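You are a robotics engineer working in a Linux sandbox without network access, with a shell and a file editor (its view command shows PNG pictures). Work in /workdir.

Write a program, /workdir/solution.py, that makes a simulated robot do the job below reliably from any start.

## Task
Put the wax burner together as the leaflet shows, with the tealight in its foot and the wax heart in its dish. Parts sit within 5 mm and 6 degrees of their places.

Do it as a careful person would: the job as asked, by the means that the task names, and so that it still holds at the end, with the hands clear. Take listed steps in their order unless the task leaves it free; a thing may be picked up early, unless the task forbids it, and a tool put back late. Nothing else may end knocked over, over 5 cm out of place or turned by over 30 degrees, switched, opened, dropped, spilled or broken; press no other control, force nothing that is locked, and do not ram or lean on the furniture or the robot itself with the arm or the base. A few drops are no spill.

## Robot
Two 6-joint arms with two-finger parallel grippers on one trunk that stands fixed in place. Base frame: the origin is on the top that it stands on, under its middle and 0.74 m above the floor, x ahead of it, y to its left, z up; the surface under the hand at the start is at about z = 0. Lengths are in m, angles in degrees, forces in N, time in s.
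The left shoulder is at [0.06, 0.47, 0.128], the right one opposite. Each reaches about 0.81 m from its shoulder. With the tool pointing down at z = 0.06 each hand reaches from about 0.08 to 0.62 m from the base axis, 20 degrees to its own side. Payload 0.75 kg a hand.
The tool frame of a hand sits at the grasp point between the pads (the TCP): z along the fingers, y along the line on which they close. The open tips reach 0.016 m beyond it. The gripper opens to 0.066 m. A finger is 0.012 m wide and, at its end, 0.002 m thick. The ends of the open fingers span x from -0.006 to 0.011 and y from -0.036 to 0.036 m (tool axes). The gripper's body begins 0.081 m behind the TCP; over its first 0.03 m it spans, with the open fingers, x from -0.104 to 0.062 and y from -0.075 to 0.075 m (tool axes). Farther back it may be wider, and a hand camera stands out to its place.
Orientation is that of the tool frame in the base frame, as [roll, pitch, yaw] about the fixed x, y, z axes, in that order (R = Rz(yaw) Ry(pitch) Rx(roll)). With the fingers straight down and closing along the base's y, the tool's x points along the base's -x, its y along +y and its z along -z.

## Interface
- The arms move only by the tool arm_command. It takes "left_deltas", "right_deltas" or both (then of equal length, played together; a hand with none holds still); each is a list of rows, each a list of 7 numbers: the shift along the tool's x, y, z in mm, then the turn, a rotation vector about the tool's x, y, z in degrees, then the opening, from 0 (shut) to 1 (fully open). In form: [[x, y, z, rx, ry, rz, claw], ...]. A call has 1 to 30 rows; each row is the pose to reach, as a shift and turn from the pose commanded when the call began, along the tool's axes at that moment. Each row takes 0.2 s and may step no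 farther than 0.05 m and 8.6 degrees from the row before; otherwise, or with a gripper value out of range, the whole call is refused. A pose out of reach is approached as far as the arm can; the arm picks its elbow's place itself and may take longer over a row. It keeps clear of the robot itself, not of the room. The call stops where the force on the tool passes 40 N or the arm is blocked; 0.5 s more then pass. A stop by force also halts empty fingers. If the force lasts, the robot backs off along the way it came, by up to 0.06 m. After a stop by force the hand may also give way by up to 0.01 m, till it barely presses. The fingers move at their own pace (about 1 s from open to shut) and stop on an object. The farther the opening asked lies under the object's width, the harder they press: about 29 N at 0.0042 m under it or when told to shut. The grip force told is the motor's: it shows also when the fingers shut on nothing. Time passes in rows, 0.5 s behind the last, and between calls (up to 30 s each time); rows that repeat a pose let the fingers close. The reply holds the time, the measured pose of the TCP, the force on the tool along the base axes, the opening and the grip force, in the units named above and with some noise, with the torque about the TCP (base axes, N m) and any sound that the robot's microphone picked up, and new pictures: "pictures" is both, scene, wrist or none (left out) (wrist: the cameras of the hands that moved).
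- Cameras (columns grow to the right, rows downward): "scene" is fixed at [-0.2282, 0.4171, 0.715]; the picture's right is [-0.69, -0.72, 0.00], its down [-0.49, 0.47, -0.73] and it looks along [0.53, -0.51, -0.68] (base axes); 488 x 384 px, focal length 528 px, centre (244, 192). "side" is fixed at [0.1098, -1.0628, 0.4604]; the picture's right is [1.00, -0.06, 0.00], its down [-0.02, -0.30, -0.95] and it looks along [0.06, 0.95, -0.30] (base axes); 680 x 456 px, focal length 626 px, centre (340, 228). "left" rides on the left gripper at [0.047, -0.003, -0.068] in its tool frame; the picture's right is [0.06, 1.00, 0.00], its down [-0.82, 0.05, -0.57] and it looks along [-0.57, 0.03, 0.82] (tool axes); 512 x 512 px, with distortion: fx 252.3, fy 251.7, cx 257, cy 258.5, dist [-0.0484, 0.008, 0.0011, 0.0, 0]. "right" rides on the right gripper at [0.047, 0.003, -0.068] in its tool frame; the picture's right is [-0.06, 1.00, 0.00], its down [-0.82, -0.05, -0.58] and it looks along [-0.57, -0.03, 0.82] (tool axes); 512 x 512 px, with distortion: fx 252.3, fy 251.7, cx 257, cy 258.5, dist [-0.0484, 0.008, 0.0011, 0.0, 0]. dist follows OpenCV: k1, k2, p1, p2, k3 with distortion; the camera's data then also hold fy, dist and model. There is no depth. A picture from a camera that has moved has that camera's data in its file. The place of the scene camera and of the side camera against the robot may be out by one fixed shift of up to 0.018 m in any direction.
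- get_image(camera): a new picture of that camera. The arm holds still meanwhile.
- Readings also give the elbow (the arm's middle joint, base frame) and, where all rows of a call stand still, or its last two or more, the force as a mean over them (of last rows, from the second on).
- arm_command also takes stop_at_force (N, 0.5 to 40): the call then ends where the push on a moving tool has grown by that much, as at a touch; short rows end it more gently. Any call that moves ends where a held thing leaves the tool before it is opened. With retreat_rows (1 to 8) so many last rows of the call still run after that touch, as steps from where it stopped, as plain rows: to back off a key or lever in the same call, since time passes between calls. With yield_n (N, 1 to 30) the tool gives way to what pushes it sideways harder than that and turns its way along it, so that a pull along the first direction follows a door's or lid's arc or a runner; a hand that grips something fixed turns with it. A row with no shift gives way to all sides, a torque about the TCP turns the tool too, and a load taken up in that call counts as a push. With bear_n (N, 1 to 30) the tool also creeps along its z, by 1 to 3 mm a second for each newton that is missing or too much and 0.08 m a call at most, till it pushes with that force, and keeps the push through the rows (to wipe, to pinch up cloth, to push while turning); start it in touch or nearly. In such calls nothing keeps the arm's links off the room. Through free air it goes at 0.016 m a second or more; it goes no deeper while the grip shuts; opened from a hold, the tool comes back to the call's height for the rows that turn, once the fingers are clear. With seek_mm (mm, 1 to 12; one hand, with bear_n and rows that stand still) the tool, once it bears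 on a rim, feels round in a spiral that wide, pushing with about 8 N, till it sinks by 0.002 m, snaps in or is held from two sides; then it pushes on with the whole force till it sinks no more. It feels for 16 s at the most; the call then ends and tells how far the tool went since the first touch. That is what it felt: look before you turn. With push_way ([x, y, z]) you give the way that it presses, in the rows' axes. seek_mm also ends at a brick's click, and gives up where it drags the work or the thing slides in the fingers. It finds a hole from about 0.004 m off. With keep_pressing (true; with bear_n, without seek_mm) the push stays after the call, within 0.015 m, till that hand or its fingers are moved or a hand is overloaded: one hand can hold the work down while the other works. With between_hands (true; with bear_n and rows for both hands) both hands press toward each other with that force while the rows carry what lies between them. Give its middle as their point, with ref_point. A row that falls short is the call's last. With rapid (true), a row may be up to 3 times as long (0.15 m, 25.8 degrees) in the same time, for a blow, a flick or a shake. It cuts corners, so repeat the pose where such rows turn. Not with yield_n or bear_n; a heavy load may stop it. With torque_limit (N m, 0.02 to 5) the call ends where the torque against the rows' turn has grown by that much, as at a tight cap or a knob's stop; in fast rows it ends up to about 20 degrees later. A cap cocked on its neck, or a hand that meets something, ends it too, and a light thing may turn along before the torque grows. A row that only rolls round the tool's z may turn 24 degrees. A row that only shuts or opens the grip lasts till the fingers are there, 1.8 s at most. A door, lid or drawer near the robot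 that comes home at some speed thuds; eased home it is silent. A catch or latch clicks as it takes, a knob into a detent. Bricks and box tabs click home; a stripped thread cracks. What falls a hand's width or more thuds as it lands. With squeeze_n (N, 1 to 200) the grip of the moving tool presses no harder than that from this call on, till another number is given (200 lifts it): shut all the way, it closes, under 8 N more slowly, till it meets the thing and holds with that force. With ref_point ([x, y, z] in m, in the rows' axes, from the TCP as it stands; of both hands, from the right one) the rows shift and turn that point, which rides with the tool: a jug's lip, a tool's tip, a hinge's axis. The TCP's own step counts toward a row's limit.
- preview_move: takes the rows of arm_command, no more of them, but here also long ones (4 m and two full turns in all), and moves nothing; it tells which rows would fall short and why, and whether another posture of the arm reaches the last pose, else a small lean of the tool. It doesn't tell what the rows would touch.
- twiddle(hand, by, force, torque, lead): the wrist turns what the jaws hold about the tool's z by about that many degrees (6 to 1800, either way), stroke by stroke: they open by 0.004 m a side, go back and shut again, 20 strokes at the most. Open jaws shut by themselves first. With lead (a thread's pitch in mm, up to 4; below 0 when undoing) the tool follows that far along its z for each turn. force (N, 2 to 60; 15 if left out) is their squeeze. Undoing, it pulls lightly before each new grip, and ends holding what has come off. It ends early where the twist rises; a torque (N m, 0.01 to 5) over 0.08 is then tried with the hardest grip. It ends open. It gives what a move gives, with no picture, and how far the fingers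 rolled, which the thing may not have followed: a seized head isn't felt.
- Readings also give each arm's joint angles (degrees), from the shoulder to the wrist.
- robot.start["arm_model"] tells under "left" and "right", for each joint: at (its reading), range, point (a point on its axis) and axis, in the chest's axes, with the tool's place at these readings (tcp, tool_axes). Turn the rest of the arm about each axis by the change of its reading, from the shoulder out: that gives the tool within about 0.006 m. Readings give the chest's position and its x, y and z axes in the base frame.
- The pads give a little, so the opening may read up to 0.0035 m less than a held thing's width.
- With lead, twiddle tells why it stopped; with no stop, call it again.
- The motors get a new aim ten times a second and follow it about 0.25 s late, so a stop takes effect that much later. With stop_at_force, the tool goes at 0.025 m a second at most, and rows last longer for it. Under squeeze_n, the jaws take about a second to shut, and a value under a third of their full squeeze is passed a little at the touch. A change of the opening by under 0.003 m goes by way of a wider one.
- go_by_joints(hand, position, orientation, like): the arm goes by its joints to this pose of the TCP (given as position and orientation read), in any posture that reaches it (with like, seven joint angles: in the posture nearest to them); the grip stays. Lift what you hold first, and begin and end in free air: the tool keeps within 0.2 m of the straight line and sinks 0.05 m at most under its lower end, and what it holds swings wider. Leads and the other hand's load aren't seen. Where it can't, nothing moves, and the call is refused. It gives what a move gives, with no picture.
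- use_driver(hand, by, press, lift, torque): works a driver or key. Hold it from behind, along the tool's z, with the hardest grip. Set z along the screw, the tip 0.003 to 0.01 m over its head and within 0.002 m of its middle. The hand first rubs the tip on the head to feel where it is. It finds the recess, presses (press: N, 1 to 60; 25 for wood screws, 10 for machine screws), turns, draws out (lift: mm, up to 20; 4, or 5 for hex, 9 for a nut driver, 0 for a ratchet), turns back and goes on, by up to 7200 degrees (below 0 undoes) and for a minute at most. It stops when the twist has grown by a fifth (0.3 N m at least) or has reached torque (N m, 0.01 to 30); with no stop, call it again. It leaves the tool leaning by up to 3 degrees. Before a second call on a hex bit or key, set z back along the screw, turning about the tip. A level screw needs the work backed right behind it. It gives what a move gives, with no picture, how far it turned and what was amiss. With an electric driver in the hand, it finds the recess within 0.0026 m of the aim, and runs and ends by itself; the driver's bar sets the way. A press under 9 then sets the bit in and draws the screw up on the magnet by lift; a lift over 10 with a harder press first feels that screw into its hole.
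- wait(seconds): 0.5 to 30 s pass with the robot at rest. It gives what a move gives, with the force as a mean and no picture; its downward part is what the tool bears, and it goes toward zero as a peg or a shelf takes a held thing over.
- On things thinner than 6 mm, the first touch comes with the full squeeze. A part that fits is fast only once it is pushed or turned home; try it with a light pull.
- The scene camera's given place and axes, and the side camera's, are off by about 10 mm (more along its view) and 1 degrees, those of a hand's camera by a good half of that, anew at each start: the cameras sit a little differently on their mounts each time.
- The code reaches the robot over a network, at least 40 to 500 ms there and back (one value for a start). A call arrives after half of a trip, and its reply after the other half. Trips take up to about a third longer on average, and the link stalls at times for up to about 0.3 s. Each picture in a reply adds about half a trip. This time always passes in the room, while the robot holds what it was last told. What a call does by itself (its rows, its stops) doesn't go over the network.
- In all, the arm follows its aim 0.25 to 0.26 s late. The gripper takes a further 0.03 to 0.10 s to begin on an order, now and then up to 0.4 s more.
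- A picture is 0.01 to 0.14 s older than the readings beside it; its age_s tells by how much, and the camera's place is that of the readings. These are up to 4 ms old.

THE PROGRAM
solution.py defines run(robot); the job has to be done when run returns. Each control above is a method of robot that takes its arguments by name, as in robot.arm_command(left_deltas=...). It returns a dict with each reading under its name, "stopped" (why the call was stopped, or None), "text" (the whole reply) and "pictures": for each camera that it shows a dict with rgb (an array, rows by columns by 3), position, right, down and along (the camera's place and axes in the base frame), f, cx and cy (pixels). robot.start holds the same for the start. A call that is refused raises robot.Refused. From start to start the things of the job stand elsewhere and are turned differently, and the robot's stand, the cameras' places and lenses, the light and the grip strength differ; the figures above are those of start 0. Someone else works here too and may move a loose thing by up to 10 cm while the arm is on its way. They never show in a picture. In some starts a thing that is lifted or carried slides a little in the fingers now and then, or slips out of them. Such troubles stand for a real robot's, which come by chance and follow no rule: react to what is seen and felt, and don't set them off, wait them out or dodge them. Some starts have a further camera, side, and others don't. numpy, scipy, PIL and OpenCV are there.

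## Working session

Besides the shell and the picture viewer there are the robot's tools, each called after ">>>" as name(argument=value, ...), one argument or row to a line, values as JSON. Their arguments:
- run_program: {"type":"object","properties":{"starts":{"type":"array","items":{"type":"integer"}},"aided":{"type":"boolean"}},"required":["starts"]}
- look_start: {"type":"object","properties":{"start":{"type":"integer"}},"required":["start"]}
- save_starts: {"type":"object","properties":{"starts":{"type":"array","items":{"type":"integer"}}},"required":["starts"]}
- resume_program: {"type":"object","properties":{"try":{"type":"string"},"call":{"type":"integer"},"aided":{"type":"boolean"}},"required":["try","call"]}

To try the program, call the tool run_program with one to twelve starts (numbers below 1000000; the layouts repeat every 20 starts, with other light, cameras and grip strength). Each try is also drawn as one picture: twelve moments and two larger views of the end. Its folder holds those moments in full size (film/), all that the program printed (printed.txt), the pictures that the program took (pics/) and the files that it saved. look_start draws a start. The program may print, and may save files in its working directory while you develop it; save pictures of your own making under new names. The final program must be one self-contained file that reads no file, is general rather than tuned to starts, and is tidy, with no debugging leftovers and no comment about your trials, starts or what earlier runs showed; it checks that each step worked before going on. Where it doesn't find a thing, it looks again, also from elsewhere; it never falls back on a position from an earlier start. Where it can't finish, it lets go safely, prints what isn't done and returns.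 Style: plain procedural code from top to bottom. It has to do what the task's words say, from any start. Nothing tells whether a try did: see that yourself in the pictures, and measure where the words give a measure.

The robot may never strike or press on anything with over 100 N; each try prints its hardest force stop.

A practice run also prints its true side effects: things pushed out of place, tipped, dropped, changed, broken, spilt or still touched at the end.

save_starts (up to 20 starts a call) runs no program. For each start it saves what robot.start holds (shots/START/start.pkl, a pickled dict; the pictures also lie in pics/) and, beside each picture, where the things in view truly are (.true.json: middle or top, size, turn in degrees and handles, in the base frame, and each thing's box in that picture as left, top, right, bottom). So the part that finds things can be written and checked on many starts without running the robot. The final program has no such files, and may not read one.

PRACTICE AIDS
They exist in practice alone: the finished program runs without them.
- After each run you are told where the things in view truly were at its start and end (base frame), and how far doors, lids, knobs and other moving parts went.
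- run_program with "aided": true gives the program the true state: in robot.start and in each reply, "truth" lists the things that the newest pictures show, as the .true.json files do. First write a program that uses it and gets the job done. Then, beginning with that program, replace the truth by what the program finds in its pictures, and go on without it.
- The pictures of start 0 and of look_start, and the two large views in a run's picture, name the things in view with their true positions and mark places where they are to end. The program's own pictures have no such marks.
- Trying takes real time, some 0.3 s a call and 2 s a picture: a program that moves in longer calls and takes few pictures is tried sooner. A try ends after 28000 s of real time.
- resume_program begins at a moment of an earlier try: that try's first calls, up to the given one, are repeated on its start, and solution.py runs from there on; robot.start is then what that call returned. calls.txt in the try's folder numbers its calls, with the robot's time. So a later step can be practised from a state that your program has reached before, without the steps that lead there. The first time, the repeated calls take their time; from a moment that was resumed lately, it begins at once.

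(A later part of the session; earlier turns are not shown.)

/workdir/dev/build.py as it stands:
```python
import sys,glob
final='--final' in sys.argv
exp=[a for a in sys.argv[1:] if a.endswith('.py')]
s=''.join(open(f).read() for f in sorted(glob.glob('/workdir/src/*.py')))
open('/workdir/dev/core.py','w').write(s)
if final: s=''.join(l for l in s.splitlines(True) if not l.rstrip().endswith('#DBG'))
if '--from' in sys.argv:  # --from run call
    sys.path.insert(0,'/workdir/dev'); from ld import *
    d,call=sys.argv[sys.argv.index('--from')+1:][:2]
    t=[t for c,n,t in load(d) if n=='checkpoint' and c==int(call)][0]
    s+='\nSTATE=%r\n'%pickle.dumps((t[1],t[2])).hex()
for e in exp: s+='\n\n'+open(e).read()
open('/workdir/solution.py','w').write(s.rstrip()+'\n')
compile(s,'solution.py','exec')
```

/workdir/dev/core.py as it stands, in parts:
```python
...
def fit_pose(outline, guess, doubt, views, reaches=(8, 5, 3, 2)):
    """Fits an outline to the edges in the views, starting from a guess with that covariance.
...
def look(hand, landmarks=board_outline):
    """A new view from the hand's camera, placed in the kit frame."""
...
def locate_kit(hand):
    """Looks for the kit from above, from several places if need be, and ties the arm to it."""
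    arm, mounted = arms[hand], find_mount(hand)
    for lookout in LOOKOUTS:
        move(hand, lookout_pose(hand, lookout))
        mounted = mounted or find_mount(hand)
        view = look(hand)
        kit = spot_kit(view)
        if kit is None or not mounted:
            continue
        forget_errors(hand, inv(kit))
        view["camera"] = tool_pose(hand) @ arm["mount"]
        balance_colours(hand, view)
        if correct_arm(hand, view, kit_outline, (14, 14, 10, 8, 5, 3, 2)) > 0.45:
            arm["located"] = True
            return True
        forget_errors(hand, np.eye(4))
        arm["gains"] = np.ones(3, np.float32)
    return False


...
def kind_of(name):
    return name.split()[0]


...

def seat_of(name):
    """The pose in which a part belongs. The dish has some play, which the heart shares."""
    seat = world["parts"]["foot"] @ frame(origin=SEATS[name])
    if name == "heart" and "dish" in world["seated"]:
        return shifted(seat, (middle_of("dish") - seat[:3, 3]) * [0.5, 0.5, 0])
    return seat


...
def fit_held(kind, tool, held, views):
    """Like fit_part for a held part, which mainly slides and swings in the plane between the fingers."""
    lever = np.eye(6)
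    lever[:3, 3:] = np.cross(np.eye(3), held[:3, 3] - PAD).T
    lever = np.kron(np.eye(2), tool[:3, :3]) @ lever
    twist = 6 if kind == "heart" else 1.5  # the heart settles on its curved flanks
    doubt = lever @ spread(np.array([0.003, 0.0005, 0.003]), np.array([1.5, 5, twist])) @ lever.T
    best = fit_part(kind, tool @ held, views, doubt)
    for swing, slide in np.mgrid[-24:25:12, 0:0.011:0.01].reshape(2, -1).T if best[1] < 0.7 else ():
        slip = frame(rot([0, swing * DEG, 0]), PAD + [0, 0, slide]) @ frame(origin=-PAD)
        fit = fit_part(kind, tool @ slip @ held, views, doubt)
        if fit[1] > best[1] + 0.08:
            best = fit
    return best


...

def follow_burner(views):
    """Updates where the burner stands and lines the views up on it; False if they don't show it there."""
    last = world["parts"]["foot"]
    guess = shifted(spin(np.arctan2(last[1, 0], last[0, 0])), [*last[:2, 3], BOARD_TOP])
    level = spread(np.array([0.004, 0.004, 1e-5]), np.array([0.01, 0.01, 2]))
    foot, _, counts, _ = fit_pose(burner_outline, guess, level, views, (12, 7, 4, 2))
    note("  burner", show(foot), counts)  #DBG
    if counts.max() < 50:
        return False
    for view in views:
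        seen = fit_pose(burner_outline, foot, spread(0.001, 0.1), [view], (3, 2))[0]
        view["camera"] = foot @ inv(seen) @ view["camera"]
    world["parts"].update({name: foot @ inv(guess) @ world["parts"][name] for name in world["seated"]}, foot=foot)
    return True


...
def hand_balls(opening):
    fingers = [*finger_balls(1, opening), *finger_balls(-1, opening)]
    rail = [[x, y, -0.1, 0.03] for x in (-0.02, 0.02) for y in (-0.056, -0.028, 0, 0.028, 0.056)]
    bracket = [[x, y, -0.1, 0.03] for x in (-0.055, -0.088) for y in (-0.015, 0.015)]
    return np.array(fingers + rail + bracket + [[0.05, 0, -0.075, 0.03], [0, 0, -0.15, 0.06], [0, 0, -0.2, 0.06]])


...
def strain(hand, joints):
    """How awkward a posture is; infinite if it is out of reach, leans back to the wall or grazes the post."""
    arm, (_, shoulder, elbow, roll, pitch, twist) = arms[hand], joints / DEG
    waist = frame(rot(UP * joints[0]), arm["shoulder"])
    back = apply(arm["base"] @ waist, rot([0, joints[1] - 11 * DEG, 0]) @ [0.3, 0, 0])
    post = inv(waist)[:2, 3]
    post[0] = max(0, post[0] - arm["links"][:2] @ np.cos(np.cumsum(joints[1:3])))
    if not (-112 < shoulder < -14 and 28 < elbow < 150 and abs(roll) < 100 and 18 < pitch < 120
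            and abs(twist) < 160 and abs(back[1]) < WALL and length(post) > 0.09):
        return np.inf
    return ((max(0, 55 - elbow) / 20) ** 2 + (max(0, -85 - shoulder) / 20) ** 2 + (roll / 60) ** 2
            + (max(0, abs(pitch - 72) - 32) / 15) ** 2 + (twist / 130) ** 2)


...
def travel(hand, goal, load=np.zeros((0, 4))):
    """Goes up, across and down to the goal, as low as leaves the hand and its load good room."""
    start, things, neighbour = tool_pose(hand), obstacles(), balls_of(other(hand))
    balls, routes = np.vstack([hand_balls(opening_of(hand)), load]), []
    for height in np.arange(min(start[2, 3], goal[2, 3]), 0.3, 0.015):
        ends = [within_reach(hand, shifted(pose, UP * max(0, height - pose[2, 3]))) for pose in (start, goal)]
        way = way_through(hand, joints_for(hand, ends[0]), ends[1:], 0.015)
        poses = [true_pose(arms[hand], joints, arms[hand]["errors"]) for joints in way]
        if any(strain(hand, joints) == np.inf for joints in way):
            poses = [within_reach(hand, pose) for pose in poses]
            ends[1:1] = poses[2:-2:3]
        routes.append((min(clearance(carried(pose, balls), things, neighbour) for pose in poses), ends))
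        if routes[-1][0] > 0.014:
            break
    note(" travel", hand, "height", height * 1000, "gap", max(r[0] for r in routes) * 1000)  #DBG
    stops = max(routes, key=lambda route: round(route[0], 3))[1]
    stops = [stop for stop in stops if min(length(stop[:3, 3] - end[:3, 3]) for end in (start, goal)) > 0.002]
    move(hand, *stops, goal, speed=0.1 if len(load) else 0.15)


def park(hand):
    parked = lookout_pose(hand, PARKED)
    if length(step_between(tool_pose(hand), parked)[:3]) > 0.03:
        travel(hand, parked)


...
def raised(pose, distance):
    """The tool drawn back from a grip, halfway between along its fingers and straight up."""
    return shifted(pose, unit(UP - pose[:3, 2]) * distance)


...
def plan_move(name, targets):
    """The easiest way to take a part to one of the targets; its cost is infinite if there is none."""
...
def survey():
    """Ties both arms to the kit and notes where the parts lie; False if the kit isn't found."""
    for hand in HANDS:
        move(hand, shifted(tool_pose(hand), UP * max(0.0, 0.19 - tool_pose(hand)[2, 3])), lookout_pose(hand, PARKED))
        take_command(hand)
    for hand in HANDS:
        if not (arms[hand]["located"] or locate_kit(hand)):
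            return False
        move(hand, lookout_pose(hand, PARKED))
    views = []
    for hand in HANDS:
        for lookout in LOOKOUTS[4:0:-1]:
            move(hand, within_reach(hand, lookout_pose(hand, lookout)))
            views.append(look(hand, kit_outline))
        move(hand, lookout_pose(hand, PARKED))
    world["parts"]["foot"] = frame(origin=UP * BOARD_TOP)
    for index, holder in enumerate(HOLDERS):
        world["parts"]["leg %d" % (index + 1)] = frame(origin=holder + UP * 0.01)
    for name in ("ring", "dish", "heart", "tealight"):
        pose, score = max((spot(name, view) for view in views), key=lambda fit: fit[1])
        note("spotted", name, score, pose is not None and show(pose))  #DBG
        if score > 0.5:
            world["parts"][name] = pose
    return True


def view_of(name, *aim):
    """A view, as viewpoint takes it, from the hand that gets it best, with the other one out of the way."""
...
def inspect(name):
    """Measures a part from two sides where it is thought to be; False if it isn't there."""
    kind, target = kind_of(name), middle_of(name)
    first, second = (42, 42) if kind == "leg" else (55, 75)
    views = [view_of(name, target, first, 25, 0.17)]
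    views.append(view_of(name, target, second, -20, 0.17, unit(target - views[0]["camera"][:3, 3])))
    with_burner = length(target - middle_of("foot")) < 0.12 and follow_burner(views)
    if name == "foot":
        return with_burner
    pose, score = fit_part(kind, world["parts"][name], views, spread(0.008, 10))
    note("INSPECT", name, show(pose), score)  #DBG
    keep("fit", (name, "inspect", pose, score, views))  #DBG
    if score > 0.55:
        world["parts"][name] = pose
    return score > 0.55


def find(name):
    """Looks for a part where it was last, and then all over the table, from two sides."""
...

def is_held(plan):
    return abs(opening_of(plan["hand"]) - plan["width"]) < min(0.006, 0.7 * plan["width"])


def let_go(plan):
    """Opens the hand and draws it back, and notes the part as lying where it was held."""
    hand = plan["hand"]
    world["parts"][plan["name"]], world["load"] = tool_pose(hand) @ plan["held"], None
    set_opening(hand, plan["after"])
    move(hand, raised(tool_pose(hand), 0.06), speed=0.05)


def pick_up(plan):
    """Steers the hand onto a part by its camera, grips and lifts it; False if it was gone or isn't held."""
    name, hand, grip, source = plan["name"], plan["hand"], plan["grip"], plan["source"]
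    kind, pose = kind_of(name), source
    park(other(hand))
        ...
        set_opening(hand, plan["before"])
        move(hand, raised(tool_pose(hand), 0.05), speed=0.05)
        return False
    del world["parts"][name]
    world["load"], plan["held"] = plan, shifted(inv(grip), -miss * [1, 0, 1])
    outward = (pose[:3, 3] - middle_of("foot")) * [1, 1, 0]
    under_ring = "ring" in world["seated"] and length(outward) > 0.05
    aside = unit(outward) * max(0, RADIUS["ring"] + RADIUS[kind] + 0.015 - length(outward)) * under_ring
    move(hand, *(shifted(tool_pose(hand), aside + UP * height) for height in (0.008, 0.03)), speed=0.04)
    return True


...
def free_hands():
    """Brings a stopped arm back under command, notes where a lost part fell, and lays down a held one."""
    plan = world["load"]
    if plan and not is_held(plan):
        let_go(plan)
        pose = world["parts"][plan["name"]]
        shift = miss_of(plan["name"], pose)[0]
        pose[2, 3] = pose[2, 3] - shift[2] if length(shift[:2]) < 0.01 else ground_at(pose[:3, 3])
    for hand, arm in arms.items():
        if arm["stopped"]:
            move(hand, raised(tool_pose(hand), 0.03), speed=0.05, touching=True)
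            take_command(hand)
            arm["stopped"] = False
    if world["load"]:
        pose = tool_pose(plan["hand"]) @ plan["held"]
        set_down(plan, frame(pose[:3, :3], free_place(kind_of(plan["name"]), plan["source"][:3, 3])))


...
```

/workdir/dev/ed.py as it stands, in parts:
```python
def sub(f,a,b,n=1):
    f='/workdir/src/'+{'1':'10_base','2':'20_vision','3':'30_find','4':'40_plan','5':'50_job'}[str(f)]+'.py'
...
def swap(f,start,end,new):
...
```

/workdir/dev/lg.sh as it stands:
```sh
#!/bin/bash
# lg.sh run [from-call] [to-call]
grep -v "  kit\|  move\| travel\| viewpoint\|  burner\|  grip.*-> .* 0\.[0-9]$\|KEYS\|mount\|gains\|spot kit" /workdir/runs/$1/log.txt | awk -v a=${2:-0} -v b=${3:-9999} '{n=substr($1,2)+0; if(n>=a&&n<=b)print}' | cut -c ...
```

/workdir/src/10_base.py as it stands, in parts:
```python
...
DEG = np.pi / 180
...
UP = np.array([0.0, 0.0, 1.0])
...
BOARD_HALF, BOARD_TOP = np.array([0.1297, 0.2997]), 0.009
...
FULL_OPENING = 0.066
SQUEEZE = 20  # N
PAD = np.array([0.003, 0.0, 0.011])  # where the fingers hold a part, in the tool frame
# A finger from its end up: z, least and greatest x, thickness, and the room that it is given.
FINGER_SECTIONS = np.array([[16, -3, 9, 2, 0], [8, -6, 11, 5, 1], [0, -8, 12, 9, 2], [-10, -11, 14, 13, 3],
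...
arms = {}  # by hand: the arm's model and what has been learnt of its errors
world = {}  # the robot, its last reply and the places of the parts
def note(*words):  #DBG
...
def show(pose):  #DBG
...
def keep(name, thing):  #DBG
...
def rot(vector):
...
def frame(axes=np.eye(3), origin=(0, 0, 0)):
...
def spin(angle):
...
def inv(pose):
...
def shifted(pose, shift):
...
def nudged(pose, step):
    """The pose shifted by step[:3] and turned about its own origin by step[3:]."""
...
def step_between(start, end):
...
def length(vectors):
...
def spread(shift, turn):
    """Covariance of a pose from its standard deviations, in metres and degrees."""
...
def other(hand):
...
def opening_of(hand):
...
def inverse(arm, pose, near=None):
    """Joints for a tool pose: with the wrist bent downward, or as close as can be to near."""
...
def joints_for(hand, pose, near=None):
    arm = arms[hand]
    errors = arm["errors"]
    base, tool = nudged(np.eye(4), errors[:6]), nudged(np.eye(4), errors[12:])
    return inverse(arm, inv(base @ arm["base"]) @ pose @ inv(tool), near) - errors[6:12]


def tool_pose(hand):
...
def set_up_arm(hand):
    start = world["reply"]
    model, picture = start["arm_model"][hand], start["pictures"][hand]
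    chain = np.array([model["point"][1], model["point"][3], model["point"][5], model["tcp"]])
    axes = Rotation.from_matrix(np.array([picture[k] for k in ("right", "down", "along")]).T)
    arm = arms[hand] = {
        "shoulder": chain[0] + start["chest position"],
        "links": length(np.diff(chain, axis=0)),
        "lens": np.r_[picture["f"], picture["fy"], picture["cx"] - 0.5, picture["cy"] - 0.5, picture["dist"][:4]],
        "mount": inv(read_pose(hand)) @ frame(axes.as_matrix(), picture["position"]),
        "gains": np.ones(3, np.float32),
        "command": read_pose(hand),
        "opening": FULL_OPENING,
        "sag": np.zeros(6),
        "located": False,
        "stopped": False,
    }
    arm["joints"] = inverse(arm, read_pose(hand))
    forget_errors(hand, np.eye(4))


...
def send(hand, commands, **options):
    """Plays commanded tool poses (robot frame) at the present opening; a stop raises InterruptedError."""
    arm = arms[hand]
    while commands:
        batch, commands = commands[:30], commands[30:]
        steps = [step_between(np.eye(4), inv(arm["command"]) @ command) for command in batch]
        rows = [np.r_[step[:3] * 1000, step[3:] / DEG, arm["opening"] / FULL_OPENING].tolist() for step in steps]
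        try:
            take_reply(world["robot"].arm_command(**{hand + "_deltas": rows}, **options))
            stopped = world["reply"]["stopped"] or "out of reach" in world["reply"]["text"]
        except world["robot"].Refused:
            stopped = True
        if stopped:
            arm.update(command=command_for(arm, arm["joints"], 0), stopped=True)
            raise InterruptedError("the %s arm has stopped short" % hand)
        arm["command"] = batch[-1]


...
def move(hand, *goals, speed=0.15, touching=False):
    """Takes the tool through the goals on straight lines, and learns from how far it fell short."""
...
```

```bash
cd /workdir/dev
grep -n "DROP" ../runs/017_start212/log.txt ../runs/017_start205/log.txt ../runs/017_start207/log.txt | cut -c1-150; W=200 ./lg.sh 017_start212 75 202 | grep -v "TRUE" | head -60
```

```text
../runs/017_start212/log.txt:142:[83] DROP leg 1 1 24 (-71.0 131.4 40.9 | 0.4 0.2 -75.3)
../runs/017_start205/log.txt:133:[76] DROP leg 1 11 22 (-40.3 26.8 54.2 | 0.2 0.0 -75.0)
../runs/017_start205/log.txt:236:[139] DROP leg 2 17 21 (45.7 0.3 48.0 | 0.1 0.1 -74.7)
../runs/017_start207/log.txt:133:[78] DROP leg 1 3 25 (-70.3 128.1 65.1 | -0.7 0.2 74.8)
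../runs/017_start207/log.txt:233:[136] DROP leg 2 7 26 (-46.2 144.8 46.4 | -0.4 0.5 75.2)
../runs/017_start207/log.txt:357:[212] DROP leg 3 5 22 (-59.3 193.3 41.7 | 0.2 -0.0 -63.4)
[76]   approach (-69.9 130.2 10.9 | 0.1 0.0 -75.0) 0.87 miss [ -5.22  -0.65 -64.69]
[78]   approach (-70.0 130.6 10.8 | 0.1 0.0 -75.0) 0.94 miss [ -1.72  -0.1  -19.24]
[80]   approach (-70.1 130.5 10.8 | 0.1 0.1 -75.0) 0.93 miss [ 0.34 -0.15  0.  ]
[81]   grip left 0.0 -> 8.7 17.9
[83] DROP leg 1 1 24 (-71.0 131.4 40.9 | 0.4 0.2 -75.3)
[85]   grip left 0.0 -> 8.9 17.9
[85] STOP InterruptedError dropped
[96] INSPECT leg 1 (-177.3 154.0 8.0 | -8.2 -3.8 -75.1) 0.02
[98] SEARCH leg 1 [-187.34  156.23    0.  ] 0.89 (-185.8 154.1 3.5 | -91.0 -11.3 -11.3)
[102] INSPECT leg 1 (-185.4 154.3 6.1 | -89.3 -11.0 -10.9) 0.9
[107] PLAN leg 1 left 9.95 grip (-10.0 0.0 67.4 | -180.0 50.0 180.0) open 18.0 take (-202.6 219.4 15.8 | 141.2 26.9 98.4) put (-15.6 -33.4 84.4 | 139.9 -32.8 -57.2)
[107] PLAN leg 1 left 9.44 grip (-12.6 0.0 64.9 | -180.0 68.0 180.0) open 30.0 take (-200.2 217.4 19.2 | 160.5 14.1 83.6) put (-181.5 145.4 17.6 | -160.7 -10.8 -118.2)
[109] TEXT left hand out of reach, approached as far as the arm can: row 17 (row 17: the arm would meet the robot's body; short by 0.007 m and 4.0 degrees)
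[109] STOP InterruptedError the left arm has stopped short
[116] INSPECT leg 1 (-185.4 154.3 6.1 | -89.2 -11.0 -10.9) 0.91
[121] PLAN leg 1 left 9.8 grip (-10.0 0.0 67.4 | -180.0 50.0 180.0) open 18.0 take (-202.6 219.5 16.1 | 141.4 26.9 98.3) put (-15.6 -33.7 84.4 | 139.9 -32.8 -57.3)
[121] PLAN leg 1 left 9.31 grip (-12.6 0.0 64.9 | -180.0 68.0 180.0) open 30.0 take (-200.2 217.4 19.4 | 160.7 14.1 83.6) put (-181.5 145.4 17.6 | -160.7 -10.8 -118.2)
[123] TEXT left hand out of reach, approached as far as the arm can: row 18 (row 18: the arm would meet the robot's body; short by 0.006 m and 3.0 degrees)
[123] STOP InterruptedError the left arm has stopped short
[130] INSPECT leg 1 (-185.4 154.4 6.2 | -89.3 -11.0 -10.9) 0.92
[135] PLAN leg 1 left 9.81 grip (-10.0 0.0 67.4 | -180.0 50.0 180.0) open 18.0 take (-202.6 219.6 16.0 | 141.3 26.8 98.4) put (-15.5 -33.3 84.4 | 139.9 -32.8 -57.3)
[135] PLAN leg 1 left 9.32 grip (-12.6 0.0 64.9 | -180.0 68.0 180.0) open 30.0 take (-200.2 217.5 19.4 | 160.6 14.1 83.7) put (-181.5 145.4 17.6 | -160.7 -10.8 -118.2)
[137] TEXT left hand out of reach, approached as far as the arm can: row 18 (row 18: the arm would meet the robot's body; short by 0.006 m and 3.0 degrees)
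[137] STOP InterruptedError the left arm has stopped short
[144] INSPECT leg 1 (-185.4 154.3 6.2 | -89.1 -11.0 -10.9) 0.9
[149] PLAN leg 1 left 9.72 grip (-10.0 0.0 67.4 | -180.0 50.0 180.0) open 18.0 take (-202.6 219.5 16.2 | 141.4 26.8 98.4) put (-15.4 -33.2 84.4 | 139.9 -32.8 -57.2)
[149] PLAN leg 1 left 9.24 grip (-12.6 0.0 64.9 | -180.0 68.0 180.0) open 30.0 take (-200.1 217.4 19.5 | 160.7 14.1 83.7) put (-181.5 145.4 17.6 | -160.7 -10.8 -118.2)
[151] TEXT left hand out of reach, approached as far as the arm can: row 17 (row 17: the arm would meet the robot's body; short by 0.006 m and 4.0 degrees)
[151] STOP InterruptedError the left arm has stopped short
[158] INSPECT leg 1 (-185.5 154.3 6.4 | -89.2 -10.9 -10.9) 0.92
[163] PLAN leg 1 left 9.69 grip (-10.0 0.0 67.4 | -180.0 50.0 180.0) open 18.0 take (-202.6 219.5 16.2 | 141.3 26.8 98.4) put (-15.5 -33.6 84.4 | 139.9 -32.8 -57.2)
[163] PLAN leg 1 left 9.22 grip (-12.6 0.0 64.9 | -180.0 68.0 180.0) open 30.0 take (-200.2 217.4 19.5 | 160.6 14.1 83.7) put (-181.5 145.4 17.6 | -160.7 -10.8 -118.2)
[165] TEXT left hand out of reach, approached as far as the arm can: row 17 (row 17: the arm would meet the robot's body; short by 0.007 m and 4.0 degrees)
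[165] STOP InterruptedError the left arm has stopped short
[172] INSPECT leg 1 (-185.5 154.3 6.2 | -89.2 -11.0 -10.9) 0.93
[177] PLAN leg 1 left 9.77 grip (-10.0 0.0 67.4 | -180.0 50.0 180.0) open 18.0 take (-202.6 219.5 16.1 | 141.4 26.8 98.3) put (-15.4 -33.3 84.4 | 139.9 -32.8 -57.2)
[177] PLAN leg 1 left 9.27 grip (-12.6 0.0 64.9 | -180.0 68.0 180.0) open 30.0 take (-200.2 217.4 19.5 | 160.7 14.1 83.6) put (-181.5 145.4 17.6 | -160.7 -10.8 -118.2)
[179] TEXT left hand out of reach, approached as far as the arm can: row 18 (row 18: the arm would meet the robot's body; short by 0.006 m and 3.0 degrees)
[179] STOP InterruptedError the left arm has stopped short
[186] INSPECT leg 1 (-185.5 154.4 6.4 | -89.1 -11.0 -10.9) 0.92
[191] PLAN leg 1 left 9.61 grip (-10.0 0.0 67.4 | -180.0 50.0 180.0) open 18.0 take (-202.6 219.5 16.4 | 141.4 26.8 98.4) put (-15.4 -33.0 84.4 | 140.0 -32.9 -57.1)
[191] PLAN leg 1 left 9.15 grip (-12.6 0.0 64.9 | -180.0 68.0 180.0) open 30.0 take (-200.2 217.4 19.7 | 160.7 14.1 83.7) put (-181.5 145.4 17.6 | -160.7 -10.8 -118.2)
[193] TEXT left hand out of reach, approached as far as the arm can: row 18 (row 18: the arm would meet the robot's body; short by 0.005 m and 3.0 degrees)
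[193] STOP InterruptedError the left arm has stopped short
[200] INSPECT leg 1 (-185.5 154.3 6.4 | -89.2 -11.0 -10.9) 0.92
[202] END ['tealight'] 691.5
```

```bash
cd /workdir/dev && W=200 ./lg.sh 017_start205 70 260 | grep -v "TRUE" | head -70
```

```text
[71]   approach (-69.9 130.3 10.8 | -0.0 -0.0 -75.0) 0.91 miss [  0.59   0.42 -20.46]
[73]   approach (-70.0 130.3 10.9 | 0.0 0.0 -75.0) 0.9 miss [-0.92  0.1  -0.4 ]
[74]   grip left 0.0 -> 8.8 20.3
[76] DROP leg 1 11 22 (-40.3 26.8 54.2 | 0.2 0.0 -75.0)
[78]   grip left 0.0 -> 9.0 20.6
[78] STOP InterruptedError dropped
[89] INSPECT leg 1 (-189.3 160.3 1.1 | 0.1 0.0 -74.6) 0.95
[93] PLAN leg 1 left 0.03 grip (3.0 0.0 69.0 | -180.0 0.0 180.0) open 30.0 take (-190.0 157.3 70.1 | -179.9 -0.0 -75.4) put (-22.3 -42.4 86.0 | -180.0 -0.0 -104.8)
[96]   approach (-189.3 160.1 1.0 | 0.0 0.2 -104.6) 0.91 miss [ -0.25   0.22 -64.74]
[98]   approach (-189.2 159.7 0.8 | -0.1 0.1 -104.6) 0.93 miss [ -1.65   0.58 -20.46]
[100]   approach (-189.1 159.7 0.8 | -0.2 0.1 -104.6) 0.93 miss [-0.39 -0.28 -0.18]
[101]   grip left 0.0 -> 9.0 21.7
[109]   WATCH leg 1 [ 0.78  0.53 30.92] 0.49 -0.0 score 0.84 slid (0.5 -0.5 -1.1 | 0.3 -0.1 -0.0) w 9.0
[113]   WATCH leg 1 [ 0.61 -0.22  2.91] 0.7 -0.0 score 0.96 slid (0.2 -0.2 0.9 | -0.8 -0.4 -0.0) w 9.0
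[113]   PECK leg 1 0 True felt [ 0.41 -0.06  2.03] gap 31.12
[123] INSPECT leg 1 (-22.7 -39.5 17.3 | 0.0 0.1 -75.3) 0.95
[123] SEATED? leg 1 [-0.07  0.27  0.31] 0.07 -0.0
[123] CHECKPOINT leg 2 349.6
[129] INSPECT leg 2 (-69.9 185.1 10.7 | 0.0 0.0 0.0) 0.93
[129] PLAN leg 2 left 0.07 grip (3.0 0.0 69.0 | -180.0 0.0 180.0) open 30.0 take (-69.1 182.2 79.7 | -180.0 -0.0 -105.0) put (47.0 -2.7 86.0 | -180.0 -0.0 -105.2)
[132]   approach (-69.8 184.9 10.6 | 0.0 0.1 -75.0) 0.92 miss [  0.18  -0.44 -65.28]
[134]   approach (-69.9 185.2 10.7 | -0.0 -0.1 -75.0) 0.89 miss [ -0.31   0.63 -20.58]
[136]   approach (-69.9 185.1 10.8 | -0.1 -0.0 -75.0) 0.9 miss [ 0.63  0.33 -0.21]
[137]   grip left 0.0 -> 8.8 20.1
[139] DROP leg 2 17 21 (45.7 0.3 48.0 | 0.1 0.1 -74.7)
[141]   grip left 0.0 -> 8.6 20.8
[141] STOP InterruptedError dropped
[154] INSPECT leg 2 (-191.5 200.0 -33.6 | 25.3 7.8 -76.5) 0.39
[157] SEARCH leg 2 [-190.46  199.29    0.  ] 0.8 (-170.8 125.5 4.3 | -83.0 -14.0 -12.9)
[161] INSPECT leg 2 (-170.5 124.9 5.1 | -89.1 -14.9 -14.5) 0.84
[166] PLAN leg 2 left 8.7 grip (-10.0 0.0 67.4 | -180.0 50.0 180.0) open 18.0 take (-190.1 189.2 15.7 | 143.2 20.5 87.5) put (55.8 2.6 84.4 | 163.1 -47.8 -22.3)
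[166] PLAN leg 2 left 8.92 grip (-12.6 0.0 64.9 | -180.0 68.0 180.0) open 30.0 take (-187.0 187.5 18.6 | 159.4 5.0 76.0) put (-181.5 145.4 17.6 | -160.7 -10.8 -118.2)
[168] TEXT left hand out of reach, approached as far as the arm can: row 15 (row 15: the arm would meet the robot's body; short by 0.004 m and 2.0 degrees)
[168] STOP InterruptedError the left arm has stopped short
[175] INSPECT leg 2 (-170.5 124.9 5.4 | -89.4 -14.8 -14.5) 0.9
[179] PLAN leg 2 left 8.72 grip (-10.0 0.0 67.4 | -180.0 50.0 180.0) open 18.0 take (-190.1 189.3 15.7 | 142.9 20.5 87.6) put (55.7 2.8 84.4 | 163.1 -47.8 -22.4)
[179] PLAN leg 2 left 8.97 grip (-12.6 0.0 64.9 | -180.0 68.0 180.0) open 30.0 take (-187.0 187.6 18.5 | 159.1 5.1 76.1) put (-181.5 145.4 17.6 | -160.7 -10.8 -118.2)
[181] TEXT left hand out of reach, approached as far as the arm can: row 15 (row 15: the arm would meet the robot's body; short by 0.004 m and 3.0 degrees)
[181] STOP InterruptedError the left arm has stopped short
[188] INSPECT leg 2 (-170.4 124.9 5.3 | -89.2 -14.8 -14.5) 0.86
[192] PLAN leg 2 left 8.56 grip (-10.0 0.0 67.4 | -180.0 50.0 180.0) open 18.0 take (-190.0 189.3 15.9 | 143.2 20.5 87.5) put (55.9 2.8 84.4 | 163.0 -47.8 -22.4)
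[192] PLAN leg 2 left 8.85 grip (-12.6 0.0 64.9 | -180.0 68.0 180.0) open 30.0 take (-186.9 187.5 18.8 | 159.4 5.0 76.0) put (-181.5 145.4 17.6 | -160.7 -10.8 -118.2)
[194] TEXT left hand out of reach, approached as far as the arm can: row 15 (row 15: the arm would meet the robot's body; short by 0.004 m and 3.0 degrees)
[194] STOP InterruptedError the left arm has stopped short
[201] INSPECT leg 2 (-170.4 125.0 5.5 | -89.2 -14.8 -14.5) 0.88
[205] PLAN leg 2 left 8.49 grip (-10.0 0.0 67.4 | -180.0 50.0 180.0) open 18.0 take (-190.1 189.3 16.1 | 143.2 20.5 87.5) put (55.9 2.8 84.4 | 163.0 -47.8 -22.4)
[205] PLAN leg 2 left 8.78 grip (-10.0 0.0 67.4 | -180.0 50.0 180.0) open 18.0 take (-190.1 189.3 16.1 | 143.2 20.5 87.5) put (-206.8 150.3 15.0 | -157.2 33.8 -37.0)
[207] TEXT left hand out of reach, approached as far as the arm can: row 15 (row 15: the arm would meet the robot's body; short by 0.005 m and 3.0 degrees)
[207] STOP InterruptedError the left arm has stopped short
[214] INSPECT leg 2 (-170.5 124.9 5.5 | -89.4 -14.8 -14.5) 0.9
[218] PLAN leg 2 left 8.62 grip (-10.0 0.0 67.4 | -180.0 50.0 180.0) open 18.0 take (-190.2 189.3 15.8 | 142.9 20.5 87.6) put (55.9 2.4 84.4 | 163.1 -47.8 -22.3)
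[218] PLAN leg 2 left 8.91 grip (-10.0 0.0 67.4 | -180.0 50.0 180.0) open 18.0 take (-190.2 189.3 15.8 | 142.9 20.5 87.6) put (-206.8 150.3 15.0 | -157.2 33.8 -37.0)
[220] TEXT left hand out of reach, approached as far as the arm can: row 15 (row 15: the arm would meet the robot's body; short by 0.005 m and 3.0 degrees)
[220] STOP InterruptedError the left arm has stopped short
[227] INSPECT leg 2 (-170.4 124.9 5.6 | -89.3 -14.8 -14.5) 0.91
[231] PLAN leg 2 left 8.47 grip (-10.0 0.0 67.4 | -180.0 50.0 180.0) open 18.0 take (-190.0 189.3 16.1 | 143.1 20.5 87.6) put (55.9 2.8 84.4 | 163.0 -47.8 -22.4)
[231] PLAN leg 2 left 8.76 grip (-10.0 0.0 67.4 | -180.0 50.0 180.0) open 18.0 take (-190.0 189.3 16.1 | 143.1 20.5 87.6) put (-206.8 150.3 15.0 | -157.2 33.8 -37.0)
[233] TEXT left hand out of reach, approached as far as the arm can: row 15 (row 15: the arm would meet the robot's body; short by 0.005 m and 3.0 degrees)
[233] STOP InterruptedError the left arm has stopped short
[240] INSPECT leg 2 (-170.4 124.8 5.4 | -89.1 -14.8 -14.5) 0.86
[244] PLAN leg 2 left 8.52 grip (-10.0 0.0 67.4 | -180.0 50.0 180.0) open 18.0 take (-190.1 189.1 16.0 | 143.2 20.5 87.5) put (55.9 3.3 84.4 | 162.9 -47.8 -22.5)
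[244] PLAN leg 2 left 8.81 grip (-10.0 0.0 67.4 | -180.0 50.0 180.0) open 18.0 take (-190.1 189.1 16.0 | 143.2 20.5 87.5) put (-206.8 150.3 15.0 | -157.2 33.8 -37.0)
[246] TEXT left hand out of reach, approached as far as the arm can: row 15 (row 15: the arm would meet the robot's body; short by 0.005 m and 3.0 degrees)
[246] STOP InterruptedError the left arm has stopped short
[253] INSPECT leg 2 (-170.4 124.9 5.3 | -89.0 -14.8 -14.4) 0.86
[255] END ['tealight', 'leg 1'] 832.7
```

```bash
cd /workdir/dev && cat ed.py && cp -r ../src ../tmp/src_017 && cat > /tmp/e.py <<'E'
import sys; sys.path.insert(0,'/workdir/dev')
from ed import *
# postures at which the arm stopped short
sub(1,'''        "located": False,
''','''        "balked": [],  # postures that it has failed to reach
        "located": False,
''')
sub(1,'''    arm = arms[hand]
    while commands:
        batch, commands = commands[:30], commands[30:]
''','''    arm = arms[hand]
    for first in range(0, len(commands), 30):
        batch = commands[first:first + 30]
''')
sub(1,'''        if stopped:
            arm.update(''','''        if stopped:
            if "left the tool" not in world["reply"]["text"]:
                arm["balked"].append(inverse(arm, commands[-1]))
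            arm.update(''')
sub(4,'''            + (max(0, abs(pitch - 72) - 32) / 15) ** 2 + (twist / 130) ** 2)''',
'''            + (max(0, abs(pitch - 72) - 32) / 15) ** 2 + (twist / 130) ** 2
            + sum(8 * max(0, 1 - length(joints - posture) / (40 * DEG)) for posture in arm["balked"]))''')
# room for a load that slides
sub(1,'''SQUEEZE = 20  # N
''','''SQUEEZE = 20  # N
SLIDE = 0.02  # room left under a held part in case it slides
''')
sub(4,'''np.vstack([hand_balls(opening_of(hand)), load]), []''','''np.vstack([hand_balls(opening_of(hand)), load, load + [0, 0, SLIDE, 0]]), []''')
sub(3,'''    for swing, slide in np.mgrid[-24:25:12, 0:0.011:0.01].reshape(2, -1).T if best[1] < 0.7 else ():
        slip = frame(rot([0, swing * DEG, 0]), PAD + [0, 0, slide]) @ frame(origin=-PAD)
''','''    slips = np.mgrid[-24:25:12, 0:0.045 if kind == "leg" else 0.015:0.008].reshape(2, -1).T
    for swing, slide in slips if best[1] < 0.7 else ():
        slip = frame(rot([0, swing * DEG, 0]), PAD - slide * tool[2, :3]) @ frame(origin=-PAD)
''')
sub(5,'''for height in (0.008, 0.03)), speed=0.04)
    return True
''','''for height in (0.008, 0.03 + SLIDE)), speed=0.04)
    return check_load(plan)
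''')
sub(5,'''def let_go(plan):''','''def check_load(plan):
    """Measures how the part hangs in the fingers; False if it isn't felt and seen there."""
    hand = plan["hand"]
    views = [look(hand)]
    pose, score = fit_held(kind_of(plan["name"]), tool_pose(hand), plan["held"], views)
    note("  LOAD", plan["name"], "score", score, "slid", show(step_between(tool_pose(hand) @ plan["held"], pose)), "w", opening_of(hand) * 1000)  #DBG
    keep("fit", (plan["name"], "load", pose, score, views))  #DBG
    if not is_held(plan) or score < 0.33:
        return False
    plan["held"] = inv(tool_pose(hand)) @ pose
    return True


def let_go(plan):''')
# moved foot and board
sub(3,'''def seat_of(name):''','''def set_place(name, pose):
    """Notes where a part is; what is seated goes with the foot."""
    for part in world["seated"] if name == "foot" else ():
        world["parts"][part] = pose @ inv(world["parts"]["foot"]) @ world["parts"][part]
    world["parts"][name] = pose


def seat_of(name):''')
sub(3,'''    world["parts"].update({name: foot @ inv(guess) @ world["parts"][name] for name in world["seated"]}, foot=foot)
    return True
''','''    set_place("foot", foot)
    return True


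def follow_board(views):
    """Takes the kit frame along if the views show that the board has shifted together with the foot."""
    guess = shifted(world["parts"]["foot"], -UP * BOARD_TOP)
    board, _, _, shares = fit_level(board_outline, guess, views)
    note("  BOARD", show(board), shares)  #DBG
    if length(board[:3, 3]) > 0.005 and shares.min() > 0.35:
        for arm in arms.values():
            error = nudged(np.eye(4), arm["errors"][:6])
            arm["base"] = inv(board @ error) @ error @ arm["base"]
        set_place("foot", inv(board) @ world["parts"]["foot"])
''')
sub(3,'''    last = world["parts"]["foot"]
    guess = shifted(spin(np.arctan2(last[1, 0], last[0, 0])), [*last[:2, 3], BOARD_TOP])
    level = spread(np.array([0.004, 0.004, 1e-5]), np.array([0.01, 0.01, 2]))
    foot, _, counts, _ = fit_pose(burner_outline, guess, level, views, (12, 7, 4, 2))
''','''    last = world["parts"]["foot"]
    guess = shifted(spin(np.arctan2(last[1, 0], last[0, 0])), [*last[:2, 3], BOARD_TOP])
    foot, _, counts, _ = fit_level(burner_outline, guess, views)
''')
sub(3,'''def follow_burner(views):''','''def fit_level(outline, guess, views):
    """Like fit_pose for a thing that can only slide and turn on a level."""
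    doubt = spread(np.array([0.004, 0.004, 1e-5]), np.array([0.01, 0.01, 2]))
    return fit_pose(outline, guess, doubt, views, (12, 7, 4, 2))


def follow_burner(views):''')
sub(5,'''    if name == "foot":
        return with_burner
''','''    if name == "foot":
        follow_board(views)
        return with_burner
''')
sub(5,'''        return True
    last = world["parts"].get(name, np.eye(4))
''','''        return True
    if name != "foot":
        find("foot")
    last = world["parts"].get(name, np.eye(4))
''')
sub(5,'''                world["parts"][name] = pose
                if inspect(name):
                    return True
                world["parts"][name] = last
''','''                set_place(name, pose)
                if inspect(name):
                    return True
                set_place(name, last)
''')
E
python3 /tmp/e.py && grep -n "held thing left" ../runs/*/log.txt | cut -c1-200; cat slid.sh
```

```text
def sub(f,a,b,n=1):
    f='/workdir/src/'+{'1':'10_base','2':'20_vision','3':'30_find','4':'40_plan','5':'50_job'}[str(f)]+'.py'
    s=open(f).read(); assert a in s,(f,a); open(f,'w').write(s.replace(a,b,n))
def swap(f,start,end,new):
    f='/workdir/src/'+{'1':'10_base','2':'20_vision','3':'30_find','4':'40_plan','5':'50_job'}[str(f)]+'.py'
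    s=open(f).read(); a=s.index(start); b=s.index(end,a+1) if end else len(s); open(f,'w').write(s[:a]+new+s[b:])
../runs/015_start27/log.txt:372:[207] TEXT stopped in row 12 (right hand): the held thing left the tool; the commanded pose is now the measured one
../runs/017_start308/log.txt:252:[139] TEXT stopped in row 18 (left hand): the held thing left the tool; the commanded pose is now the measured one
#!/bin/bash
for d in /workdir/runs/$1_*; do grep -h WATCH $d/log.txt | python3 -c "
import sys,re
import numpy as np
for l in sys.stdin:
    m=re.search(r'WATCH (\w+).*score ([\d.]+) slid \((.*)\|(.*)\)',l); a=np.array(m[3].split(),float); b=np.array(m[4].split(),float)
    if np.linalg.norm(a)>3.5 or np.linalg.norm(b)>6 or float(m[2])<.48: print('${d##*_}',l[:5],m[1],m[2],a,b)
"; done
```

```bash
cd /workdir/dev && cat > /tmp/e.py <<'E'
import sys; sys.path.insert(0,'/workdir/dev')
from ed import *
swap(5,'def is_held','def let_go','''def is_held(plan):
    return abs(opening_of(plan["hand"]) - plan["width"]) < min(0.006, 0.002 + 0.2 * plan["width"])


def measure_load(plan):
    """Looks how the part now hangs in the fingers."""
    hand = plan["hand"]
    views = [look(hand)]
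    pose, score = fit_held(kind_of(plan["name"]), tool_pose(hand), plan["held"], views)
    note("  LOAD", plan["name"], "score", score, "slid", show(step_between(tool_pose(hand) @ plan["held"], pose)), "w", opening_of(hand) * 1000)  #DBG
    keep("fit", (plan["name"], "load", pose, score, views))  #DBG
    if score > 0.5:
        plan["held"] = inv(tool_pose(hand)) @ pose


''')
sub(5,'''    return check_load(plan)
''','''    measure_load(plan)
    return is_held(plan)
''')
sub(5,'''    if world["load"]:
        pose = tool''','''    if world["load"]:
        measure_load(plan)
        pose = tool''')
E
python3 /tmp/e.py
cat > exp_drop.py <<'E'
# test only: own mishaps, to practise the recovery. hundreds digit of the start picks the kind
import os
_n = int(os.getcwd().split("start")[-1]) if "start" in os.getcwd() else 100
_rng = np.random.default_rng(_n); _mode = _n // 100 % 10
_drop = {1: ["tealight", "ring", "dish", "heart"], 2: ["leg 1", "leg 2", "leg 3"], 3: ["ring", "heart"], 4: ["dish", "heart"]}.get(_mode, [])
_send, _travel, _armed, _set_opening, _bring = send, travel, [], set_opening, bring
def travel(hand, goal, load=np.zeros((0, 4))):
    if len(load) and world["load"]["name"] in _drop:
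        _drop.remove(world["load"]["name"]); _armed.append(1)
    _travel(hand, goal, load)
def send(hand, commands, **o):
    if not _armed: return _send(hand, commands, **o)
    _armed.clear(); k = int(_rng.integers(1, len(commands) - 2)); _send(hand, commands[:k], **o); arm = arms[hand]
    note("DROP", world["load"]["name"], k, len(commands), show(tool_pose(hand) @ world["load"]["held"]))
    _set_opening(hand, world["load"]["width"] + .014); _set_opening(hand, 0, SQUEEZE)
    arm.update(stopped=True); raise InterruptedError("dropped")
_now = [None]
def set_opening(hand, opening, squeeze=200):  # 5xx: legs gripped higher than the program thinks
    if _mode == 5 and opening == 0 and _now[0].startswith("leg"):
        up = {"leg 1": .012, "leg 2": .02, "leg 3": .028}[_now[0]]; note("HIGHER", up * 1000)
        move(hand, shifted(tool_pose(hand), UP * up), speed=.04)
    _set_opening(hand, opening, squeeze)
_done = []
def _drag(name, shift):
    plan = plan_move(name, [world["parts"][name]]); hand = plan["hand"]; at = plan["source"] @ plan["grip"]
    park(other(hand)); travel(hand, raised(at, .065)); _set_opening(hand, .03); look(hand); move(hand, shifted(at, -UP * .015), speed=.04)
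    _set_opening(hand, 0, 30); move(hand, shifted(at, shift - UP * .015), speed=.03, touching=True); _set_opening(hand, .03)
    move(hand, raised(tool_pose(hand), .12)); note("DRAG", name, shift * 1000)
def bring(name):  # 6xx: board dragged by the last leg, 7xx: foot dragged by the first leg
    _now[0] = name
    if name == "leg 2" and _mode in (6, 7) and not _done:
        _done.append(1)
        _drag("leg 3", np.array([-.01, -.06, 0])) if _mode == 6 else _drag("leg 1", np.array([-.02, -.035, 0]))
    _bring(name)
E
python3 build.py exp_drop.py; export OMP_NUM_THREADS=1; time python3 pl.py 2>&1 | tail -25 | cut -c1-200
```

```text
0 tea:r2.6/10<-83/29/26> leg:l0.0/0<58/29/26> leg:l0.0/0<73/29/26> leg:l0.2/0<60/29/26> rin:l0.1/0<47/29/23> dis:r0.2/12<-63/29/20> hea:r1.9/20<-63/29/23> 3.5s
1 tea:l2.3/0<52/29/26> leg:l0.0/0<53/29/26> leg:l0.1/0<57/29/26> leg:l0.5/0<65/29/29> rin:l0.1/0<52/29/23> dis:r0.3/6<-89/29/26> hea:r2.1/0<-79/29/26> 3.9s
2 tea:l2.3/0<63/29/26> leg:l0.0/0<54/29/26> leg:l0.4/0<59/29/26> leg:l1.3/0<66/29/29> rin:l0.1/0<53/29/23> dis:l0.4/21<73/29/26> hea:r3.3/20<-86/29/23> 4.0s
3 tea:r2.6/0<-59/39/29> leg:l0.0/0<53/29/26> leg:l0.1/0<57/29/26> leg:l0.5/0<65/29/29> rin:l0.1/0<52/29/23> dis:r0.2/12<-69/29/20> hea:r1.4/10<-69/29/23> 3.4s
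4 tea:r2.3/0<-66/39/29> leg:l0.0/10<45/29/26> leg:l0.0/10<70/29/26> leg:l0.0/0<59/29/26> rin:l0.2/10<45/29/20> dis:r0.2/12<-66/29/29> [7.5 via 5.6 [ -20. -140.]] hea:r2.3/0<-66/29/29> 3.6s
5 tea:r2.4/0<-59/39/29> leg:l0.0/0<53/29/26> leg:l0.1/0<57/29/26> leg:l0.5/0<65/29/29> rin:l0.1/0<52/29/23> dis:r0.2/12<-89/29/26> hea:r1.3/10<-69/29/23> 2.9s
6 tea:l3.4/10<52/29/23> leg:l0.0/0<53/29/26> leg:l0.1/0<57/29/26> leg:l0.5/0<65/29/29> rin:l0.1/0<52/29/23> dis:r0.2/12<-69/29/20> hea:r1.8/10<-79/29/26> 3.3s
7 tea:l4.5/15<92/29/23> leg:r0.1/10<-61/29/26> leg:r0.6/20<-73/29/26> leg:l0.0/10<57/29/26> rin:l0.7/20<52/29/19> dis:r0.2/12<-68/29/29> hea:r1.3/0<-68/29/26> 3.5s
8 tea:r4.7/15<-71/39/29> leg:l0.0/10<51/29/26> leg:l0.0/10<55/29/26> leg:l0.1/0<54/29/26> rin:l0.1/10<60/29/23> dis:r0.2/12<-81/29/26> hea:r1.1/10<-71/29/26> 2.9s
9 tea:r2.3/0<-66/39/29> leg:l0.0/10<45/29/26> leg:l0.0/10<70/29/26> leg:l0.0/0<59/29/26> rin:l0.2/10<45/29/20> dis:r0.2/12<-66/29/29> [inf via 2.3 [-190.  140.]] hea:l1.0/10<65/29/23> 3.4s
10 tea:l2.7/10<53/29/23> leg:l0.0/0<54/29/26> leg:l0.4/0<59/29/26> leg:l1.3/0<66/29/29> rin:l0.1/0<53/29/23> dis:r0.5/12<-66/29/20> hea:r2.3/20<-86/29/23> 3.5s
11 tea:l2.7/0<75/29/26> leg:l0.0/10<55/29/26> leg:l0.0/10<70/29/26> leg:l0.0/0<59/29/26> rin:l0.2/10<45/29/20> dis:r0.2/12<-66/29/20> hea:r1.3/10<-66/29/26> 3.0s
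12 tea:r2.3/0<-66/39/29> leg:l0.0/10<55/29/26> leg:l0.0/10<70/29/26> leg:l0.0/0<59/29/26> rin:l0.2/10<45/29/20> dis:r0.2/12<-66/29/29> hea:r1.5/0<-66/29/29> 3.5s
13 tea:l2.3/0<59/29/26> leg:l0.0/0<59/29/26> leg:l0.2/0<55/29/26> leg:l0.6/0<62/29/26> rin:l0.2/0<39/29/20> dis:r0.7/21<-80/39/26> hea:l1.2/10<69/29/26> 3.4s
14 tea:r2.7/10<-38/29/26> leg:l0.0/10<72/29/26> leg:l0.0/10<68/29/26> leg:l0.0/0<56/29/26> rin:l0.2/10<62/29/23> dis:r0.3/12<-68/29/25> hea:l4.8/30<62/29/23> 3.0s
15 tea:r2.3/0<-61/39/29> leg:l0.0/10<51/29/26> leg:l0.0/10<55/29/26> leg:l0.1/0<54/29/26> rin:l0.1/10<60/29/23> dis:r0.2/12<-71/29/20> hea:r3.4/15<-91/29/29> 3.1s
16 tea:r2.6/10<-83/29/26> leg:l0.0/0<58/29/26> leg:l0.0/0<73/29/26> leg:l0.2/0<60/29/26> rin:l0.1/0<47/29/23> dis:r0.2/12<-63/29/20> [6.8 via 2.9 [-190.  140.]] hea:l0.8/0<67/29/26> 3.6s
17 tea:l2.3/0<72/29/26> leg:l0.0/10<72/29/26> leg:l0.0/10<68/29/26> leg:l0.0/0<56/29/26> rin:l0.2/10<62/29/23> dis:r0.3/12<-68/29/26> hea:r4.7/30<-58/29/23> 3.4s
18 tea:r2.3/0<-63/39/29> leg:r0.3/20<-77/29/26> leg:r0.9/30<-69/29/26> leg:l0.0/10<51/29/26> rin:l2.0/10<67/29/23> dis:r0.2/12<-63/29/20> hea:r2.9/15<-43/29/20> 4.0s
19 tea:r2.8/0<-66/39/29> leg:l0.0/10<45/29/26> leg:l0.0/10<70/29/26> leg:l0.0/0<59/29/26> rin:l0.2/10<45/29/20> dis:r0.2/12<-66/29/20> [8.3 via 6.9 [-190.  140.]] hea:l1.0/10<65/29/23> 3.5s
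real	1m9.702s
user	1m8.376s
sys	0m0.170s
```

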